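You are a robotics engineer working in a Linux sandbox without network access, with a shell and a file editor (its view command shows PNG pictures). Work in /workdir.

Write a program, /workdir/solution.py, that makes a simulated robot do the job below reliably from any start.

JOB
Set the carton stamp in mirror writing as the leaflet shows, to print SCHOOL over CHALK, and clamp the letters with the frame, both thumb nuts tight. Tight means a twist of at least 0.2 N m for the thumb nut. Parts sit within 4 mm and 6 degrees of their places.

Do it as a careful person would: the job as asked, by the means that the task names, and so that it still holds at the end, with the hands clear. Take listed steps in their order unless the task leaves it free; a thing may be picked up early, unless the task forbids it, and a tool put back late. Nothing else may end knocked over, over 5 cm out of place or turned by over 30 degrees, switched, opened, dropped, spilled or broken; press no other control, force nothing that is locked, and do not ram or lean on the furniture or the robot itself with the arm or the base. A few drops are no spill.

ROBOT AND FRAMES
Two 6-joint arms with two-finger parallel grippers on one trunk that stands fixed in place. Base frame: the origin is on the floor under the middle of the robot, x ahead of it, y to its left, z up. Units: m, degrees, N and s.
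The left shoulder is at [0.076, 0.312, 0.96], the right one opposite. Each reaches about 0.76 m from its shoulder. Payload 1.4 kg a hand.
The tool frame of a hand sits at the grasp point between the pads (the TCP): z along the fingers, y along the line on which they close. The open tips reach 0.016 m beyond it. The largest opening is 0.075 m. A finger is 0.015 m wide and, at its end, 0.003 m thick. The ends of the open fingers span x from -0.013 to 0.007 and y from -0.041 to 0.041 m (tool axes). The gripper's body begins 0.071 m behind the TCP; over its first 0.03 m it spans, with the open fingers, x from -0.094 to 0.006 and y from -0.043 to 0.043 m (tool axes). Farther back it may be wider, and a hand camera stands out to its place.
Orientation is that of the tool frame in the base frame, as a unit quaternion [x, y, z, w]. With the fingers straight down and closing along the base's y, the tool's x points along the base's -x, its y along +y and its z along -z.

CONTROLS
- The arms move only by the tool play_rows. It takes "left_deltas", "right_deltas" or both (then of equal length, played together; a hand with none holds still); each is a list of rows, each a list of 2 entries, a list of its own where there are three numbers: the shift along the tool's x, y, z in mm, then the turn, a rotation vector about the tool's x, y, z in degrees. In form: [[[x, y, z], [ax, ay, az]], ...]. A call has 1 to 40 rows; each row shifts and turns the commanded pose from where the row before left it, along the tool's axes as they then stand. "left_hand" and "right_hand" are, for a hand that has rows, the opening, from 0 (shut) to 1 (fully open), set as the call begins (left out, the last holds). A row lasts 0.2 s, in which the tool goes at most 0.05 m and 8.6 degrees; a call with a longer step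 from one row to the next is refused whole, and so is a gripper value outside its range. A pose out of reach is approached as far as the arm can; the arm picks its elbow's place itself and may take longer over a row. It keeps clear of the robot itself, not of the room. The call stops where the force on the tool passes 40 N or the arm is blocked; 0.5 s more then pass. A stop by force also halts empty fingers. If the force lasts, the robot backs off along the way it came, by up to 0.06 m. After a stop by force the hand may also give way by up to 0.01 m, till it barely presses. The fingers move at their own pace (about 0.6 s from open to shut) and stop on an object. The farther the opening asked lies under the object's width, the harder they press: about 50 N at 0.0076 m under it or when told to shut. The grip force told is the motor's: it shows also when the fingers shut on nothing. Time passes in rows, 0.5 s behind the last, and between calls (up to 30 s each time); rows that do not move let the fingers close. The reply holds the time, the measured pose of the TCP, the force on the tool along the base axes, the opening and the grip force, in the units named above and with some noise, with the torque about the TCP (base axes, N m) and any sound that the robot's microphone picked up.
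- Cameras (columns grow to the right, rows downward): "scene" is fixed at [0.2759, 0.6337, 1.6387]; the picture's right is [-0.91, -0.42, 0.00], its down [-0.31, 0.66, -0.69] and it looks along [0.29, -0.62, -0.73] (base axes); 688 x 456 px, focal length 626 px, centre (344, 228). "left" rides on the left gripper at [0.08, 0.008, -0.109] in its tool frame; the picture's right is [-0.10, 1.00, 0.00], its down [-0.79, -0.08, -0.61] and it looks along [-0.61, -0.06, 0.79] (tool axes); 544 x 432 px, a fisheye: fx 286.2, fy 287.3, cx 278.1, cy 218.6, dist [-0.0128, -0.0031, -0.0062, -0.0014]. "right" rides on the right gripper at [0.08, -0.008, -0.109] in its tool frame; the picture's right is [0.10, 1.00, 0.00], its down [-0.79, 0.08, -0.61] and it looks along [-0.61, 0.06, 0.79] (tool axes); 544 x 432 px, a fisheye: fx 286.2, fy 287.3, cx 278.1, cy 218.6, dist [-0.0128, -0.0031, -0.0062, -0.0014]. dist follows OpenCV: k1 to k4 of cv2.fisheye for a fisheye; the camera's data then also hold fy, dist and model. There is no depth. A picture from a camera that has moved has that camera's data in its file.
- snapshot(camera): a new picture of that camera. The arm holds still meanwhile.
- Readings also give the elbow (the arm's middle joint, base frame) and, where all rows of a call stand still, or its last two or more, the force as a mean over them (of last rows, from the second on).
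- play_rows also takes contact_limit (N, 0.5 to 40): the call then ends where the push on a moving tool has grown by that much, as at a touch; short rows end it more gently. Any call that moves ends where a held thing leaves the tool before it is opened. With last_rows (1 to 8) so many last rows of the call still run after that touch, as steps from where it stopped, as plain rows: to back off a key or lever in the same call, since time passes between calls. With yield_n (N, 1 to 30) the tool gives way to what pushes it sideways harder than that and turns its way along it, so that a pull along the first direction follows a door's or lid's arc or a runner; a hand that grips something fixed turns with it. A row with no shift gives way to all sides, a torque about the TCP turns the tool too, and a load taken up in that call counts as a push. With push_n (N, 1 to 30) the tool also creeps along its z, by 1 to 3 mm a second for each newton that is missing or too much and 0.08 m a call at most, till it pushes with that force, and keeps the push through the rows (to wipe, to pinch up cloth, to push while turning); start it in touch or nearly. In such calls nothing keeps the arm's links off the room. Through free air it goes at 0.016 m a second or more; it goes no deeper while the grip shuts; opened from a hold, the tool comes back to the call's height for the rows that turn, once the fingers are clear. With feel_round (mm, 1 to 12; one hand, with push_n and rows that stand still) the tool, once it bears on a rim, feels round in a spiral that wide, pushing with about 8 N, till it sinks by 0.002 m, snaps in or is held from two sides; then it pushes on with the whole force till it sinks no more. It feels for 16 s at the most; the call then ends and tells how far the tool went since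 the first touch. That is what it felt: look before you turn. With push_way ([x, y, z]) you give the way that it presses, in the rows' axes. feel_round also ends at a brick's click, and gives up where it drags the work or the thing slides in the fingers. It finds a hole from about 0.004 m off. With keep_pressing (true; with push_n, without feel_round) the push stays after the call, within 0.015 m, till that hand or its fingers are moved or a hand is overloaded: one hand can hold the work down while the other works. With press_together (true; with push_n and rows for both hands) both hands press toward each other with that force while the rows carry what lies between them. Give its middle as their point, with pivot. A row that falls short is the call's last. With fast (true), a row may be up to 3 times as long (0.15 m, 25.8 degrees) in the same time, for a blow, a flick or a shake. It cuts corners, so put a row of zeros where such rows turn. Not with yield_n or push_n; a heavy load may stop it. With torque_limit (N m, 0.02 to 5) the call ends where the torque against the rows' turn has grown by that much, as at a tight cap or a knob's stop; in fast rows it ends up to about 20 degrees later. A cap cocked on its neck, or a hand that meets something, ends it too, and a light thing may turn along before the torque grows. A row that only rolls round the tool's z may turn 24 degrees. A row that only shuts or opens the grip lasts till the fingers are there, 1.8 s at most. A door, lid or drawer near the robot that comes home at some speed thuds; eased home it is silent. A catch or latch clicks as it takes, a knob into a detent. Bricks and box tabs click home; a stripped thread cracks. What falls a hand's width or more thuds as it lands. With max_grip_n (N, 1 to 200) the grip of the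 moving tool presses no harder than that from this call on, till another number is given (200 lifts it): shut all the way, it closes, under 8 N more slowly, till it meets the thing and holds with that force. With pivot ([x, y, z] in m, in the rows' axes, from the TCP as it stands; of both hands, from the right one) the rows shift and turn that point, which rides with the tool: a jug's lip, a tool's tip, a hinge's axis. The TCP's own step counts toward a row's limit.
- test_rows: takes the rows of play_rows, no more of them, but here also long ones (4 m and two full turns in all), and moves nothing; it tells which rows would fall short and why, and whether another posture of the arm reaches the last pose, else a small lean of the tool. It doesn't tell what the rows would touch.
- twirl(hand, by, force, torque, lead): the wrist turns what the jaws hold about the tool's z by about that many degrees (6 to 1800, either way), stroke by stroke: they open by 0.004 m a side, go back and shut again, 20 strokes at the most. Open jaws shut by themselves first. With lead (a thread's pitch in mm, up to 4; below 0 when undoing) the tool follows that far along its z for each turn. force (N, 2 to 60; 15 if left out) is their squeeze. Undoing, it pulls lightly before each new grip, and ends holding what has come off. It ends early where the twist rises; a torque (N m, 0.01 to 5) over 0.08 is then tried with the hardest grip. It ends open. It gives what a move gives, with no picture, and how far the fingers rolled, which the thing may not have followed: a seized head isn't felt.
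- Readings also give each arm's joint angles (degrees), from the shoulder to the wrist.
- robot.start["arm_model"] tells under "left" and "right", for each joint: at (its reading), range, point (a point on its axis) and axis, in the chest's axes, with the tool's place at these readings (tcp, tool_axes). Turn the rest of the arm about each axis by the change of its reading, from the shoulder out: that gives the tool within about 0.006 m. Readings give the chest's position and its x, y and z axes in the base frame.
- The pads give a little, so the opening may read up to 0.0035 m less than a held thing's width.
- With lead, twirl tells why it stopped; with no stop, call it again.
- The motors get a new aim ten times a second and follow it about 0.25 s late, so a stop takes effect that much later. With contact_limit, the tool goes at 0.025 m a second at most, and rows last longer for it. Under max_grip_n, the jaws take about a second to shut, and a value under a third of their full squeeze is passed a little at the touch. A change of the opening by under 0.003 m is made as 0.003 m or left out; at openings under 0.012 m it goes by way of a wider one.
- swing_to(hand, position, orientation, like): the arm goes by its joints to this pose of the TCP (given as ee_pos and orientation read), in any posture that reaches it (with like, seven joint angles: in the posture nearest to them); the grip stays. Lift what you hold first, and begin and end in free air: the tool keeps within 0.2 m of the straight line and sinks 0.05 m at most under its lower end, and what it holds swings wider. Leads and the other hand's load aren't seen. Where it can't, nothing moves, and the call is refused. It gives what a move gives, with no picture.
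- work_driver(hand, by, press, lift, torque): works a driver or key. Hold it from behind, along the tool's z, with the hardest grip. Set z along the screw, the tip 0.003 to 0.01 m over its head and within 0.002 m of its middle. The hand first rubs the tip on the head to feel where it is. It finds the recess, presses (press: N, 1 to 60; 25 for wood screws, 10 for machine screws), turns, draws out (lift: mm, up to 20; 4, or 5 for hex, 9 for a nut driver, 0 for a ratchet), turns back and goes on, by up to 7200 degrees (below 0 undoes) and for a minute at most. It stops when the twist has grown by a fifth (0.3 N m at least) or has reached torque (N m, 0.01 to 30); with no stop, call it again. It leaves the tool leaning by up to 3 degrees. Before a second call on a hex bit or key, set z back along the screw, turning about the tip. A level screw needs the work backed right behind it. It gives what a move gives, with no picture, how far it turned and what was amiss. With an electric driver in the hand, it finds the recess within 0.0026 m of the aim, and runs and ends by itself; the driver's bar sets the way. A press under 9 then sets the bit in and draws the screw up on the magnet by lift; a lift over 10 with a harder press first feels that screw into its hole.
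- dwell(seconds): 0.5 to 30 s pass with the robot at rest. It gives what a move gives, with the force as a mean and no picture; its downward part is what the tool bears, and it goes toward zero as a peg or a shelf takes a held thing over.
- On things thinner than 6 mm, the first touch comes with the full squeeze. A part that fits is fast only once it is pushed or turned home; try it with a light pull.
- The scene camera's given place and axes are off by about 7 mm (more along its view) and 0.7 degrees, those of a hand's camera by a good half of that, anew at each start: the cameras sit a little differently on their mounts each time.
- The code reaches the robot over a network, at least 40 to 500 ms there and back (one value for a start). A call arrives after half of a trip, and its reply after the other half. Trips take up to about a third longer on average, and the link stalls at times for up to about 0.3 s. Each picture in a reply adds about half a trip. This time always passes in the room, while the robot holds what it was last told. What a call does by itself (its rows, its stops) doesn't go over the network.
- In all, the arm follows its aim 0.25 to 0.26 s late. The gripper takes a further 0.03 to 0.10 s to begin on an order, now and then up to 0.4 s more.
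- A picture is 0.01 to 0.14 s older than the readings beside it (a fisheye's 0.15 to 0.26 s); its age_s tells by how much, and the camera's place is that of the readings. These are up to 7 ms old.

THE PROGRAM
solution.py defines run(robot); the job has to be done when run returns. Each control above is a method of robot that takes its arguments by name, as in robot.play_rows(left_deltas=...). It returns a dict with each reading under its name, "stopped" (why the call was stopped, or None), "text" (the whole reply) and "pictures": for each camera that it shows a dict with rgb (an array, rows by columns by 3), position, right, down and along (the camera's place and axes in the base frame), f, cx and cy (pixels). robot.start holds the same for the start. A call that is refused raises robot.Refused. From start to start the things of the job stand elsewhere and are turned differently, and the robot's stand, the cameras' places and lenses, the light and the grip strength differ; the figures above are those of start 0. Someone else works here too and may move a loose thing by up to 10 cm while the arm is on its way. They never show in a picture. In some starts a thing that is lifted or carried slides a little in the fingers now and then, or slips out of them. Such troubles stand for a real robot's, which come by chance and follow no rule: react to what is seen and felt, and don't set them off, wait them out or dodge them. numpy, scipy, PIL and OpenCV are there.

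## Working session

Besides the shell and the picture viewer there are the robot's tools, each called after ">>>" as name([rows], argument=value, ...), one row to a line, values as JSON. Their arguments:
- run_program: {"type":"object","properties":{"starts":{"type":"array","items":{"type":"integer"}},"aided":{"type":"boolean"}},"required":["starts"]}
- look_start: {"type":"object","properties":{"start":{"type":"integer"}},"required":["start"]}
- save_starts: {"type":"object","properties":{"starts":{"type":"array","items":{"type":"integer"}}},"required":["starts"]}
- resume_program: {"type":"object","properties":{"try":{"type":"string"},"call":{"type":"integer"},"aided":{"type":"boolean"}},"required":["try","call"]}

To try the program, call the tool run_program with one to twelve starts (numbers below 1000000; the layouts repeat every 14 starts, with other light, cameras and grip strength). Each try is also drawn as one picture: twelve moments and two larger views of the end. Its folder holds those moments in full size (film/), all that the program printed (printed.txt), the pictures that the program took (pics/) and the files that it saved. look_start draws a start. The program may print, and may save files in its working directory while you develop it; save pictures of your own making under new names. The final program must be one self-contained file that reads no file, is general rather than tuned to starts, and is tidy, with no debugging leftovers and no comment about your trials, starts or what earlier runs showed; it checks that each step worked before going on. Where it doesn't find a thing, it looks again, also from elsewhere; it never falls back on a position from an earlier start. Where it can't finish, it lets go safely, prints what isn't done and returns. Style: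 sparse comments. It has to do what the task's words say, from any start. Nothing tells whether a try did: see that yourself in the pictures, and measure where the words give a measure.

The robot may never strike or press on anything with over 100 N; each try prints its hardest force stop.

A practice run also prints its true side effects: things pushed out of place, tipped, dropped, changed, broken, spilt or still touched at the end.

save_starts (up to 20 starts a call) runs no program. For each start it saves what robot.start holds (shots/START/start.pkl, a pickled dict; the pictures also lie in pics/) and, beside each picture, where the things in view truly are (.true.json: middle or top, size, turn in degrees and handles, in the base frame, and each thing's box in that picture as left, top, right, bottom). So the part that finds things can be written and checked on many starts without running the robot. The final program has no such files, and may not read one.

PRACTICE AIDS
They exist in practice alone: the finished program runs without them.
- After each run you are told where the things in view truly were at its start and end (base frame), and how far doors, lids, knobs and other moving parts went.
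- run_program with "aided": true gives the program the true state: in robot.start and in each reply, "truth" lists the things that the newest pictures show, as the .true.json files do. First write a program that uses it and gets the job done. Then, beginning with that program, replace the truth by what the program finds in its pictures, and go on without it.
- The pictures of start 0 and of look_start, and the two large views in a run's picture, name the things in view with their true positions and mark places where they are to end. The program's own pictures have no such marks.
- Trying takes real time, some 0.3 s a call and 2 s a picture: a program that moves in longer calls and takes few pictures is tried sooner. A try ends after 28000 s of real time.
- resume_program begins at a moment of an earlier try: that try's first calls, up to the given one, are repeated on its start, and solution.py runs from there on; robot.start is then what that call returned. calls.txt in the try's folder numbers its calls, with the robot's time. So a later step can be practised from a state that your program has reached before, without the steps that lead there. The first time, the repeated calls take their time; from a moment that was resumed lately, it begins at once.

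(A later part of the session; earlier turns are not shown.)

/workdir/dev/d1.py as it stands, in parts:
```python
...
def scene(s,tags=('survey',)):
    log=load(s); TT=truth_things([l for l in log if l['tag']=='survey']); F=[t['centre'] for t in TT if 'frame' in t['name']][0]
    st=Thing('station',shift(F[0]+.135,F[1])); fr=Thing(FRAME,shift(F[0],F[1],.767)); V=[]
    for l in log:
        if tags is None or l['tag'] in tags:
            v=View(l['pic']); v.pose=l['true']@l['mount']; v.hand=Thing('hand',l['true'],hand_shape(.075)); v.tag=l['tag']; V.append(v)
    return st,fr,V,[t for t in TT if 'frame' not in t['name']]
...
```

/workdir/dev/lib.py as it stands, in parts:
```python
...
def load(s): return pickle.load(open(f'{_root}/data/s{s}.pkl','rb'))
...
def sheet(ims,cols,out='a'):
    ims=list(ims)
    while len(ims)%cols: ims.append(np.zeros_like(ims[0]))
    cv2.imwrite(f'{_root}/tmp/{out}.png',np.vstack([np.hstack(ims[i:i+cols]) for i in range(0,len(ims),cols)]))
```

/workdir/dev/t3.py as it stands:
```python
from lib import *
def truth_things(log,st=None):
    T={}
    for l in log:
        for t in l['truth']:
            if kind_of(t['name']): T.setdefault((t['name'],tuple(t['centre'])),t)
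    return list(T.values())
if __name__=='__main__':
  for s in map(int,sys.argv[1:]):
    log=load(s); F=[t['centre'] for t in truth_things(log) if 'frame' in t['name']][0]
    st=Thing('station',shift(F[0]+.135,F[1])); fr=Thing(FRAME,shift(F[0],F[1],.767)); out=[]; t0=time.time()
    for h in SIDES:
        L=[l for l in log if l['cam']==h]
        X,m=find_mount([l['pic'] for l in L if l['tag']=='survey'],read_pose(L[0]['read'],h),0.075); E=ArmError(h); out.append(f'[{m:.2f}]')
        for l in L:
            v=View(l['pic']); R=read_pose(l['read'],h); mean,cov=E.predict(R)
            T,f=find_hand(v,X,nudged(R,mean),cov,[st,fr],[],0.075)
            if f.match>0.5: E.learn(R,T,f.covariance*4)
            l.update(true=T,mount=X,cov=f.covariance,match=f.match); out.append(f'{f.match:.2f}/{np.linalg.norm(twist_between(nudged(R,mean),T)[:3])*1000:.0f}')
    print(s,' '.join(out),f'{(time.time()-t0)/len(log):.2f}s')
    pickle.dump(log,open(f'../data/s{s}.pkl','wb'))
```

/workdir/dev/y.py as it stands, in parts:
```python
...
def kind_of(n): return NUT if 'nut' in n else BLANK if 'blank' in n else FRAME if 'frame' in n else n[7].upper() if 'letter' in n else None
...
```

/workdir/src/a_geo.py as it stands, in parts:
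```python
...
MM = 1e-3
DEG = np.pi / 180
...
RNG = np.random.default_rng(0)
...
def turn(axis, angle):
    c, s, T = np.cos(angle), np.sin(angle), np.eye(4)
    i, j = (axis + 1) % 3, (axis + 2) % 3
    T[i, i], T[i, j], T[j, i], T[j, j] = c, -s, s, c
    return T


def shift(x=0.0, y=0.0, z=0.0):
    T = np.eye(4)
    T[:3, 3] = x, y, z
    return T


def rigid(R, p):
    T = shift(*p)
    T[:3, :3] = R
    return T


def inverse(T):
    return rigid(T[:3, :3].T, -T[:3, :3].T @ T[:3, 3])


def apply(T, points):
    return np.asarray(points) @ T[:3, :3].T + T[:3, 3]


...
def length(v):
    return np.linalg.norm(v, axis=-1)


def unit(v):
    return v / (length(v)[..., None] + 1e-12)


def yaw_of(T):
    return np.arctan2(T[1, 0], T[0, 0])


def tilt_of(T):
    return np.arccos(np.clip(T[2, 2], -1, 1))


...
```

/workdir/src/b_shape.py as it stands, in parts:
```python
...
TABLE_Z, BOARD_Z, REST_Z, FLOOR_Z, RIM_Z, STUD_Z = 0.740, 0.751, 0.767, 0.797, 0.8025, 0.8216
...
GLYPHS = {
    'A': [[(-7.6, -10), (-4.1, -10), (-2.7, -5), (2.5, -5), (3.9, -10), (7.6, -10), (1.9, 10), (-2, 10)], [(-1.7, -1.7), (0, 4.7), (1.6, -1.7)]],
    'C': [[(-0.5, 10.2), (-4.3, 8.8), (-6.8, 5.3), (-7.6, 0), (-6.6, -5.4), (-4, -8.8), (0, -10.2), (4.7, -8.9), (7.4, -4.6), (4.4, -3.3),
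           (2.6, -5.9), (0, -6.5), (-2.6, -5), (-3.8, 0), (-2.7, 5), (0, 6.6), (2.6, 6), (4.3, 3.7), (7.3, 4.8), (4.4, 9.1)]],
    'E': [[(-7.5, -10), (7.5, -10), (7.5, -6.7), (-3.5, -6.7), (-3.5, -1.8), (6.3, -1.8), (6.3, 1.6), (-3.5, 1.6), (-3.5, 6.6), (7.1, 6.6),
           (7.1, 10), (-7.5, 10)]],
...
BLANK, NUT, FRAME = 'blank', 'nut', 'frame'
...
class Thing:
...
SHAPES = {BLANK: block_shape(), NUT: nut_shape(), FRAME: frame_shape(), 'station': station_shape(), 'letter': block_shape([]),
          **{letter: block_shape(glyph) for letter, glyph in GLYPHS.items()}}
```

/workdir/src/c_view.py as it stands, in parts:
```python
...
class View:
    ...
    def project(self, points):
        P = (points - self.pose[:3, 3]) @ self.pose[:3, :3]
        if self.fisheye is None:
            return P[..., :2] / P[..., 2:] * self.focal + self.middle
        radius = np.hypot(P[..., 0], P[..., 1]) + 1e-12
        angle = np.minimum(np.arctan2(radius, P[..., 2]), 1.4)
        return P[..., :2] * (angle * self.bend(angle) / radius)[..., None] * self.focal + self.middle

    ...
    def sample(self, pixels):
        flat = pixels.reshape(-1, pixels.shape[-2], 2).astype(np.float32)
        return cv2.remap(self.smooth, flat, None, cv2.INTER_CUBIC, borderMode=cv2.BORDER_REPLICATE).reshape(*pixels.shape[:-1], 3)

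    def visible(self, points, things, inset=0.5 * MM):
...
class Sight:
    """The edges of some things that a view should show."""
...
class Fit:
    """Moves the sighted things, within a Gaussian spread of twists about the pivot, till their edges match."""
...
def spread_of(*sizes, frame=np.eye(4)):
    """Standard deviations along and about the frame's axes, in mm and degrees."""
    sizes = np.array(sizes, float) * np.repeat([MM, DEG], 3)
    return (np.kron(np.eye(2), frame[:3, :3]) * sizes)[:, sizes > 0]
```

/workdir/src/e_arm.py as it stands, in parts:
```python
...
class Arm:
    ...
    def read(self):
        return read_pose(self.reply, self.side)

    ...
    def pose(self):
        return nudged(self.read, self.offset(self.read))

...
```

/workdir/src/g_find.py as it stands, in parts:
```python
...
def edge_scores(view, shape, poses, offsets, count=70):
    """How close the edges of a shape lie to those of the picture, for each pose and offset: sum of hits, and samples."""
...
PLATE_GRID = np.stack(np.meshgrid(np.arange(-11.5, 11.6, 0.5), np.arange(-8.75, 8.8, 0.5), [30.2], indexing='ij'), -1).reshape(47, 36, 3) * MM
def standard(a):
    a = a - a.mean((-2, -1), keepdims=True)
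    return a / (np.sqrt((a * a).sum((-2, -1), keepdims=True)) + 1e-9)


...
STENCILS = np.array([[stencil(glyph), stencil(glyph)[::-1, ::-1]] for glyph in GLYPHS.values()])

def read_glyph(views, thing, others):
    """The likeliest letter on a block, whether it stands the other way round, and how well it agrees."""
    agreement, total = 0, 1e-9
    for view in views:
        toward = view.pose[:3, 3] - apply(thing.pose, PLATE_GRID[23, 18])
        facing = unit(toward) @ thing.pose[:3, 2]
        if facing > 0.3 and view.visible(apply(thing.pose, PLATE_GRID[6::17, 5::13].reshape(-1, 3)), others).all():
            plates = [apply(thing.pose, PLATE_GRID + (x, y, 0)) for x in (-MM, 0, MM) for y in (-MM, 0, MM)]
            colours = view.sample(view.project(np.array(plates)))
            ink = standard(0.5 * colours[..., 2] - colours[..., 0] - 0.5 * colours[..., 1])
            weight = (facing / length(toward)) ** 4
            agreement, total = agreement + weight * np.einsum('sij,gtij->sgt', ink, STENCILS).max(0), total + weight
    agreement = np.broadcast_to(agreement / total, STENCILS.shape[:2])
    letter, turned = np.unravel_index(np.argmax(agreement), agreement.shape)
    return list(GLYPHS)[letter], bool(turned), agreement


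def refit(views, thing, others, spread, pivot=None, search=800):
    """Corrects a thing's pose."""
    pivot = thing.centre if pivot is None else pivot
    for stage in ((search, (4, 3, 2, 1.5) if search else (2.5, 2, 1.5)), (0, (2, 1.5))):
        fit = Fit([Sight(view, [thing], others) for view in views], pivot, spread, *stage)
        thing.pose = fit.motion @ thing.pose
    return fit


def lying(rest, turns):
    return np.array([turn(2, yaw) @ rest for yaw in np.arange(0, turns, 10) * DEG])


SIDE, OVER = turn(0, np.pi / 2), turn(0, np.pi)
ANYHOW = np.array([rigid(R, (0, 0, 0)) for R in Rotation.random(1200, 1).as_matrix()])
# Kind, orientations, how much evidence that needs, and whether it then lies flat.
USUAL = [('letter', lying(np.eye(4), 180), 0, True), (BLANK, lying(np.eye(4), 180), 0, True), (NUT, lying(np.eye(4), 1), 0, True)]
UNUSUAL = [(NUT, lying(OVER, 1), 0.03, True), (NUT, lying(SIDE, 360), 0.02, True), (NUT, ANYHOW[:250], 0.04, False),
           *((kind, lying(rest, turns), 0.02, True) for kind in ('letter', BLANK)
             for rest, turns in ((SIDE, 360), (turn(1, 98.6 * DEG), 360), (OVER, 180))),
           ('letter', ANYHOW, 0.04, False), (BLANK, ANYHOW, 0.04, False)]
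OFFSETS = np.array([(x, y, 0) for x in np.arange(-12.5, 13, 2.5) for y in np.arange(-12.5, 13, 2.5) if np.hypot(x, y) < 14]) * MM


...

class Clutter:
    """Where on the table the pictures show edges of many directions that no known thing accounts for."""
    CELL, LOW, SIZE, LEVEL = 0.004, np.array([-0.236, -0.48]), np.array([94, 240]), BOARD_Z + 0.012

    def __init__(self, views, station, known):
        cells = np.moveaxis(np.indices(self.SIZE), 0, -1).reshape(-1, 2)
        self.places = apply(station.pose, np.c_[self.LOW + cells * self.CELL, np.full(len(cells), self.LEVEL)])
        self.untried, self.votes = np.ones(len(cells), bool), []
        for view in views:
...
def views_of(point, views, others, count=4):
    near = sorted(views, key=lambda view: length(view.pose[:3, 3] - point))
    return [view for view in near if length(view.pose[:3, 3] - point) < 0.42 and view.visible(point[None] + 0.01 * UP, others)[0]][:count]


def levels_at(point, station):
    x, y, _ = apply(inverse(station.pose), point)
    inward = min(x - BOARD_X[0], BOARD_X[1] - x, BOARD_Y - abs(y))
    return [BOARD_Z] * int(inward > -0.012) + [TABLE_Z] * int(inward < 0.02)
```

```bash
cd /workdir && python - <<'EOF'
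p='src/g_find.py'; s=open(p).read()
a=s.index('def read_glyph'); b=s.index('class Clutter')
new='''def read_glyph(views, thing, others):
    """How well each letter, as it stands and turned round, agrees with what the block's plate shows."""
    agreement, total = np.zeros(STENCILS.shape[:2]), 1e-9
    for view in views:
        toward = view.pose[:3, 3] - apply(thing.pose, PLATE_GRID[23, 18])
        facing = unit(toward) @ thing.pose[:3, 2]
        if facing > 0.3 and view.visible(apply(thing.pose, PLATE_GRID[6::17, 5::13].reshape(-1, 3)), others).all():
            plates = [apply(thing.pose, PLATE_GRID + (x, y, 0)) for x in (-MM, 0, MM) for y in (-MM, 0, MM)]
            colours = view.sample(view.project(np.array(plates)))
            ink = standard(0.5 * colours[..., 2] - colours[..., 0] - 0.5 * colours[..., 1])
            weight = (facing / length(toward)) ** 4
            agreement, total = agreement + weight * np.einsum('sij,gtij->sgt', ink, STENCILS).max(0), total + weight
    return agreement / total


def refit(views, thing, others, spread, pivot=None, search=800):
    """Corrects a thing's pose, and notes how well it then matches."""
    pivot = thing.centre if pivot is None else pivot
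    for stage in ((search, (4, 3, 2, 1.5) if search else (2.5, 2, 1.5)), (0, (2, 1.5))):
        fit = Fit([Sight(view, [thing], others) for view in views], pivot, spread, *stage)
        thing.pose = fit.motion @ thing.pose
    thing.match, thing.evidence, thing.shown = fit.match, (fit.hits - 0.4).sum(), len(fit.hits)
    return thing


def lettered(views, block, others):
    """The block with its letter, if that can be read."""
    agreement = read_glyph(views, block, others)
    letter, turned = np.unravel_index(np.argmax(agreement), agreement.shape)
    if agreement.max() < 0.72:
        return None
    return refit(views, Thing(list(GLYPHS)[letter], block.pose @ turn(2, np.pi * turned)), others, spread_of(0.5, 0.5, 0.3, 0.5, 0.5, 1), search=0)


def lying(rest, turns):
    return np.array([turn(2, yaw) @ rest for yaw in np.arange(0, turns, 10) * DEG])


SIDE, OVER = turn(0, np.pi / 2), turn(0, np.pi)
ANYHOW = np.array([rigid(R, (0, 0, 0)) for R in Rotation.random(1200, 1).as_matrix()])
# Kind, orientations, and whether it then lies flat.
UPRIGHT = [('letter', lying(np.eye(4), 180), True), (BLANK, lying(np.eye(4), 180), True), (NUT, lying(np.eye(4), 1), True)]
TIPPED = [(NUT, lying(OVER, 1), True), (NUT, lying(SIDE, 360), True), (NUT, ANYHOW[:250], False), (BLANK, lying(SIDE, 360), True),
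          (BLANK, lying(turn(1, 98.6 * DEG), 360), True), (BLANK, lying(OVER, 180), True), ('letter', ANYHOW, False), (BLANK, ANYHOW, False)]
# A block is nearly a cube, so one fit stands for a dozen.
ALIKE = [shift(z=0.0128) @ turn(0, a * DEG) @ turn(1, b * DEG) @ turn(2, c * DEG) @ shift(z=-0.0128)
         for a, b in ((0, 0), (90, 0), (180, 0), (270, 0), (0, 90), (0, 270)) for c in (0, 90)]
OFFSETS = np.array([(x, y, 0) for x in np.arange(-17.5, 18, 2.5) for y in np.arange(-17.5, 18, 2.5) if np.hypot(x, y) < 18.5]) * MM


def candidates(views, seed, levels, ways, others):
    """The best fitting things for each way of lying near the seed."""
    for (kind, turns, flat), level in itertools.product(ways, levels):
        shape, poses = SHAPES[kind], turns.copy()
        poses[:, :2, 3] = seed[:2] - (turns[:, :3, :3] @ shape.centre)[:, :2]
        poses[:, 2, 3] = level - (turns[:, 2, :3] @ shape.corners.T).min(1)
        scores = [edge_scores(view, shape, poses, OFFSETS, 70 if flat else 40) for view in views[:3]]
        scores = sum(total for total, _ in scores) / (sum(count for _, count in scores) + 10)
        for k in np.argsort(-scores.max(1))[:2 if flat else 3]:
            thing = Thing(kind, shift(*OFFSETS[np.argmax(scores[k])]) @ poses[k])
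            yield refit(views, thing, others, spread_of(2, 2, 0.4, 0.5, 0.5, 5) if flat else spread_of(2, 2, 2, 8, 8, 8), search=0 if flat else 600)


def identify(views, seed, levels, others, anyhow):
    """The thing that explains the pictures best near the seed."""
    def best(things):
        return max(things, key=lambda thing: thing.evidence)

    def first_read(things):
        blocks = sorted((t for t in things if t.kind == 'letter' and t.match > 0.3), key=lambda t: -t.evidence)
        return next((t for t in (lettered(views, block, others) for block in blocks[:3]) if t and t.match > 0.4), None)

    found = list(candidates(views, seed, levels, UPRIGHT, others))
    letter = first_read(found)
    if letter or not anyhow:
        return letter or best(found)
    found += candidates(views, seed, levels, TIPPED, others)
    block = best(t for t in found if t.kind != NUT)
    found += [refit(views, Thing(kind, block.pose @ change), others, spread_of(2, 2, 2, 4, 4, 4), search=400)
              for change in ALIKE for kind in (BLANK, 'letter')]
    return first_read(found) or best(found)


'''
s=s[:a]+new+s[b:]
open(p,'w').write(s)
EOF
cat > dev/d3.py <<'EOF'
from d1 import *
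for s in map(int,sys.argv[1:]):
    st,fr,V,TT=scene(s,None); known=[st,fr]+[Thing(kind_of(t['name']),shift(*t['centre'][:2],t['foot_top_z'][0])@turn(2,(t['yaw']+90)*DEG)) for t in TT if t['tilt']<3]
    for tr in TT:
        if tr['tilt']<3: continue
        o=f"{s} {kind_of(tr['name'])} {tr['tilt']}"
        for only in (0,1,1):
            seed=np.array(tr['centre'])+np.r_[RNG.normal(size=2)*.007,0]; t1=time.time()
            W=views_of(seed,[v for v in V if v.tag=='survey' or only],known,4); lv=levels_at(seed,st)
            if not W: continue
            t=identify(W,seed,lv,known,True)
            o+=f" | n{len(W)} {t.kind} {t.match:.2f} e{t.evidence:.0f} t{tilt_of(t.pose)/DEG:.0f} d{length(t.centre-tr['centre'])*1e3:.0f} low{t.lowest*1e3:.0f} {time.time()-t1:.0f}s"
        print(o)
EOF
cd dev; export OMP_NUM_THREADS=1 OPENBLAS_NUM_THREADS=1; python d3.py 1 2 4 5 > /tmp/o1 & python d3.py 7 8 12 13 > /tmp/o2; wait; cat /tmp/o1 /tmp/o2
```

```text
1 nut 90 | n3 nut 0.64 e51 t90 d1 low740 8s | n4 nut 0.70 e77 t90 d1 low739 7s | n4 nut 0.70 e77 t90 d1 low739 7s
1 nut 52 | n2 nut 0.69 e39 t53 d1 low740 9s | n4 nut 0.70 e76 t53 d0 low740 7s | n4 nut 0.70 e75 t53 d0 low740 7s
2 C 90 | n2 blank 0.74 e46 t88 d2 low739 5s | n4 blank 0.73 e87 t90 d2 low740 7s | n4 blank 0.73 e87 t89 d2 low740 7s
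4 blank 90 | n3 blank 0.76 e70 t89 d1 low740 7s | n4 blank 0.81 e107 t90 d1 low740 7s | n4 blank 0.81 e84 t89 d1 low740 6s
5 L 90 | n2 blank 0.81 e44 t89 d3 low740 4s | n4 blank 0.75 e59 t90 d3 low740 5s | n4 blank 0.75 e59 t90 d3 low740 5s
5 K 90 | n4 blank 0.86 e109 t89 d2 low740 7s | n4 blank 0.83 e107 t89 d2 low740 7s | n4 blank 0.83 e107 t89 d2 low740 7s
7 K 99 | n3 blank 0.83 e75 t97 d2 low740 7s | n4 blank 0.74 e90 t98 d3 low740 7s | n4 blank 0.74 e90 t98 d3 low740 7s
8 A 19 | n2 A 0.62 e52 t17 d1 low741 5s | n4 A 0.53 e62 t17 d0 low740 7s | n4 A 0.53 e63 t17 d0 low740 7s
8 K 90 | n1 blank 0.80 e28 t89 d2 low741 2s | n4 blank 0.73 e90 t87 d2 low740 7s | n4 blank 0.71 e77 t90 d2 low740 8s
12 blank 27 | n4 blank 0.74 e88 t26 d2 low739 7s | n4 blank 0.73 e89 t28 d1 low740 7s | n4 blank 0.76 e100 t28 d1 low740 13s
12 nut 90 | n2 nut 0.70 e36 t89 d1 low740 4s | n4 nut 0.71 e80 t91 d1 low740 7s | n4 nut 0.71 e81 t90 d1 low740 7s
13 blank 22 | n3 blank 0.80 e83 t23 d1 low740 14s | n4 blank 0.77 e103 t23 d1 low740 7s | n4 blank 0.77 e103 t23 d1 low740 7s
13 nut 180 | n4 nut 0.73 e97 t179 d1 low740 7s | n4 nut 0.71 e93 t179 d1 low740 7s | n4 nut 0.72 e94 t179 d1 low740 7s
```

```bash
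cd /workdir && cat dev/p4.py; python - <<'EOF'
p='src/g_find.py'; s=open(p).read()
s=s.replace("""(NUT, lying(np.eye(4), 1), True)]
TIPPED = [(NUT, lying(OVER, 1), True), (NUT, lying(SIDE, 360), True),""","""(NUT, lying(np.eye(4), 1), True),
           (NUT, lying(OVER, 1), True)]
TIPPED = [(NUT, lying(SIDE, 360), True),""")
s+='''

def scan(view, kind, low, high, yaws, others, spread):
    """The best match for a large thing that lies flat somewhere between two corners."""
    found = []
    for x, y in itertools.product(*(np.arange(a, b + 0.02, 0.025) for a, b in zip(low[:2], high))):
        poses = np.array([shift(x, y, low[2]) @ turn(2, yaw) for yaw in yaws])
        total, count = edge_scores(view, SHAPES[kind], poses, OFFSETS[::3], 150)
        scores = total / (count + 30)
        k, j = np.unravel_index(np.argmax(scores), scores.shape)
        found.append((scores[k, j], shift(*OFFSETS[3 * j]) @ poses[k]))
    found.sort(key=lambda f: -f[0])
    return max((refit([view], Thing(kind, pose), others, spread, search=1500) for _, pose in found[:8]), key=lambda thing: thing.evidence)
'''
open(p,'w').write(s)
EOF
cat > dev/d4.py <<'EOF'
from lib import *
import json
for s in map(int,sys.argv[1:]):
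    st=pickle.load(open(f'../shots/{s}/start.pkl','rb')); v=View(st['pictures']['scene']); t0=time.time()
    F=[t['centre'] for t in json.load(open(f'../shots/{s}/pics/000_scene.true.json'))['things'] if 'frame' in t['name']][0]
    t=scan(v,'station',(.42,-.3,0),(.72,.25),np.arange(-12,13,3)*DEG,[],spread_of(5,5,5,.5,.5,2))
    t1=time.time()
    f=scan(v,FRAME,t.pose[:3,3]+(-.22,-.15,REST_Z),t.pose[:2,3]+(0,.15),np.arange(0,180,6)*DEG,[t],spread_of(5,5,5,.5,.5,3))
    print(s,f'{t.match:.2f} e{t.evidence:.0f} n{t.shown}',(t.pose[:3,3]-(F[0]+.135,F[1],0))*1e3,f'{yaw_of(t.pose)/DEG:.1f} {t1-t0:.1f}s | {f.match:.2f} e{f.evidence:.0f}',apply(inverse(t.pose),f.pose[:3,3])*1e3,f'{yaw_of(f.pose)/DEG:.1f} {time.time()-t1:.1f}s')
EOF
cd dev; export OMP_NUM_THREADS=1 OPENBLAS_NUM_THREADS=1; python d4.py 0 1 2 3 4 5 6 > /tmp/o1 & python d4.py 7 8 9 10 11 12 13 > /tmp/o2; wait; cat /tmp/o1 /tmp/o2
```

```text
from lib import *
for F in [(.42,-.12),(.47,-.02),(.42,-.17),(.42,-.02),(.47,-.17),(.37,-.02),(.47,-.12),(.42,-.07),(.37,-.12)]:
    out=[]
    for side in SIDES:
        s=SIDES[side]
        for spare in (15,6):
          for b in range(0,30):
            ok=[a for a in range(-20,51,5) if all(reachable(side,shift(F[0]+.135,F[1],z)@turn(1,-b*DEG)@hand_pose((0,s*.086,.004),-s*np.pi/2,a*DEG)@PINCH,spare*MM,2*DEG) for z in (.803,.838)) and reachable(side,shift(F[0],F[1],.767)@hand_pose((0,s*.086,.004),-s*np.pi/2,a*DEG)@PINCH)]
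            if ok: out.append(f'{side[0]} sp{spare} b{b} a{ok[0]}..{ok[-1]}'); break
    print(F,out)
0 0.90 e206 n404 [-24.46 -15.81  -2.09] -0.5 2.9s | 0.69 e60 [-135.59    0.24  767.76] -0.4 3.0s
1 0.94 e222 n403 [11.06 15.87 -2.37] 0.5 3.0s | 0.68 e58 [-135.34    2.11  769.46] 0.5 2.9s
2 0.83 e178 n401 [-32.71  -4.24  -6.38] -0.9 2.9s | 0.60 e43 [-135.41   -0.7   767.18] -0.7 2.8s
3 0.94 e222 n404 [3.28 1.89 5.34] -0.2 2.9s | 0.83 e88 [-135.21   -0.16  767.03] -0.2 2.8s
4 0.91 e210 n404 [ 9.37 -9.31  7.41] -0.0 3.0s | 0.82 e87 [-135.56    0.36  767.21] -0.0 2.8s
5 0.75 e145 n405 [-23.29   1.32 -11.33] 0.3 3.0s | 0.53 e27 [-134.53    0.02  765.88] 0.4 2.8s
6 0.92 e215 n404 [16.42 -0.61 -6.45] 0.3 2.9s | 0.70 e62 [-136.05    2.58  770.69] 0.4 2.8s
7 0.92 e215 n404 [-7.88  1.28 -5.44] -0.0 3.1s | 0.60 e43 [-136.74    2.77  771.24] 0.0 3.0s
8 0.75 e146 n404 [ -4.15  11.02 -15.56] 0.2 3.0s | 0.30 e-0 [ 10.98 -21.03 763.62] 7.5 2.8s
9 0.89 e203 n404 [-8.44  0.46 -2.19] 0.1 2.9s | 0.69 e60 [-136.48    2.58  770.6 ] 0.2 2.8s
10 0.54 e61 n405 [-11.65  11.18 -17.31] -0.0 3.0s | 0.35 e-6 [ -37.71 -150.1   763.89] -2.0 2.9s
11 0.93 e218 n403 [20.32 -0.19  0.77] 0.4 3.0s | 0.77 e77 [-135.26   -1.1   766.35] 0.4 2.8s
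12 0.68 e116 n404 [-1.94 -0.67 -4.67] -0.0 3.0s | 0.21 e-36 [-145.54 -175.15  765.41] 104.2 2.8s
13 0.94 e222 n403 [ -2.57 -15.79   6.17] 0.4 3.0s | 0.73 e70 [-138.3     4.95  774.75] 0.5 2.9s
```

>>> save_starts(starts=[100,101,102,103,104,105,106,107,108,109,110,111,112,113,114,115,116,117,118,119])

```text
shots/100: start.pkl, pics/000_scene.true.json, pics/000_right.true.json, pics/000_left.true.json
shots/101: start.pkl, pics/000_scene.true.json, pics/000_right.true.json, pics/000_left.true.json
shots/102: start.pkl, pics/000_scene.true.json, pics/000_right.true.json, pics/000_left.true.json
shots/103: start.pkl, pics/000_scene.true.json, pics/000_right.true.json, pics/000_left.true.json
shots/104: start.pkl, pics/000_scene.true.json, pics/000_right.true.json, pics/000_left.true.json
shots/105: start.pkl, pics/000_scene.true.json, pics/000_right.true.json, pics/000_left.true.json
shots/106: start.pkl, pics/000_scene.true.json, pics/000_right.true.json, pics/000_left.true.json
shots/107: start.pkl, pics/000_scene.true.json, pics/000_right.true.json, pics/000_left.true.json
shots/108: start.pkl, pics/000_scene.true.json, pics/000_right.true.json, pics/000_left.true.json
shots/109: start.pkl, pics/000_scene.true.json, pics/000_right.true.json, pics/000_left.true.json
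shots/110: start.pkl, pics/000_scene.true.json, pics/000_right.true.json, pics/000_left.true.json
shots/111: start.pkl, pics/000_scene.true.json, pics/000_right.true.json, pics/000_left.true.json
shots/112: start.pkl, pics/000_scene.true.json, pics/000_right.true.json, pics/000_left.true.json
shots/113: start.pkl, pics/000_scene.true.json, pics/000_right.true.json, pics/000_left.true.json
shots/114: start.pkl, pics/000_scene.true.json, pics/000_right.true.json, pics/000_left.true.json
shots/115: start.pkl, pics/000_scene.true.json, pics/000_right.true.json, pics/000_left.true.json
shots/116: start.pkl, pics/000_scene.true.json, pics/000_right.true.json, pics/000_left.true.json
shots/117: start.pkl, pics/000_scene.true.json, pics/000_right.true.json, pics/000_left.true.json
shots/118: start.pkl, pics/000_scene.true.json, pics/000_right.true.json, pics/000_left.true.json
shots/119: start.pkl, pics/000_scene.true.json, pics/000_right.true.json, pics/000_left.true.json
```

```bash
cd /workdir/dev; export OMP_NUM_THREADS=1 OPENBLAS_NUM_THREADS=1; python d4.py $(seq 100 109) > /tmp/o1 & python d4.py $(seq 110 119) > /tmp/o2; wait; cut -d'|' -f1 /tmp/o1 /tmp/o2; python - <<'EOF'
from lib import *
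sheet([cv2.resize(cv2.imread(f'../shots/{s}/pics/000_scene.png'),(688,456)) for s in (5,8,10,12)],2)
EOF
```

```text
100 0.86 e185 n395 [ -8.84 -37.7   -0.84] -0.5 2.9s 
101 0.90 e206 n404 [ 5.22 -1.1  16.06] -0.3 2.8s 
102 0.95 e228 n405 [ 0.9  -8.74 10.86] 0.1 2.8s 
103 0.89 e202 n403 [-12.08   2.7   -6.79] -0.1 2.8s 
104 0.92 e216 n404 [-13.78  -4.84   0.75] -0.7 2.8s 
105 0.87 e193 n405 [ 7.81  8.26 -1.42] 0.3 2.9s 
106 0.83 e180 n404 [  4.09  13.33 -25.69] 0.2 2.9s 
107 0.46 e25 n404 [4.82 2.94 4.31] -0.2 2.9s 
108 0.60 e83 n405 [  4.    14.83 -11.26] 0.4 2.9s 
109 0.92 e215 n404 [-22.27 -27.8    8.19] -0.0 2.8s 
110 0.90 e208 n404 [0.67 7.38 6.11] 0.2 2.9s 
111 0.92 e216 n406 [-12.39  -7.8  -17.4 ] -0.1 2.9s 
112 0.87 e194 n406 [-15.66 -24.26   2.98] -0.5 3.0s 
113 0.93 e220 n403 [ 7.5  -5.71 -2.57] 0.4 2.9s 
114 0.89 e201 n404 [-6.89  2.09 -8.59] -0.4 2.7s 
115 0.94 e222 n404 [24.34 16.95 -4.85] 0.5 2.9s 
116 0.89 e201 n404 [ 8.97 10.38 -1.04] 0.1 2.9s 
117 0.96 e231 n404 [  2.93 -19.89  10.18] -0.2 3.0s 
118 0.94 e223 n403 [  8.28  -6.09 -13.74] -0.8 3.0s 
119 0.93 e219 n404 [17.72 20.12  6.94] -0.1 2.8s 
```

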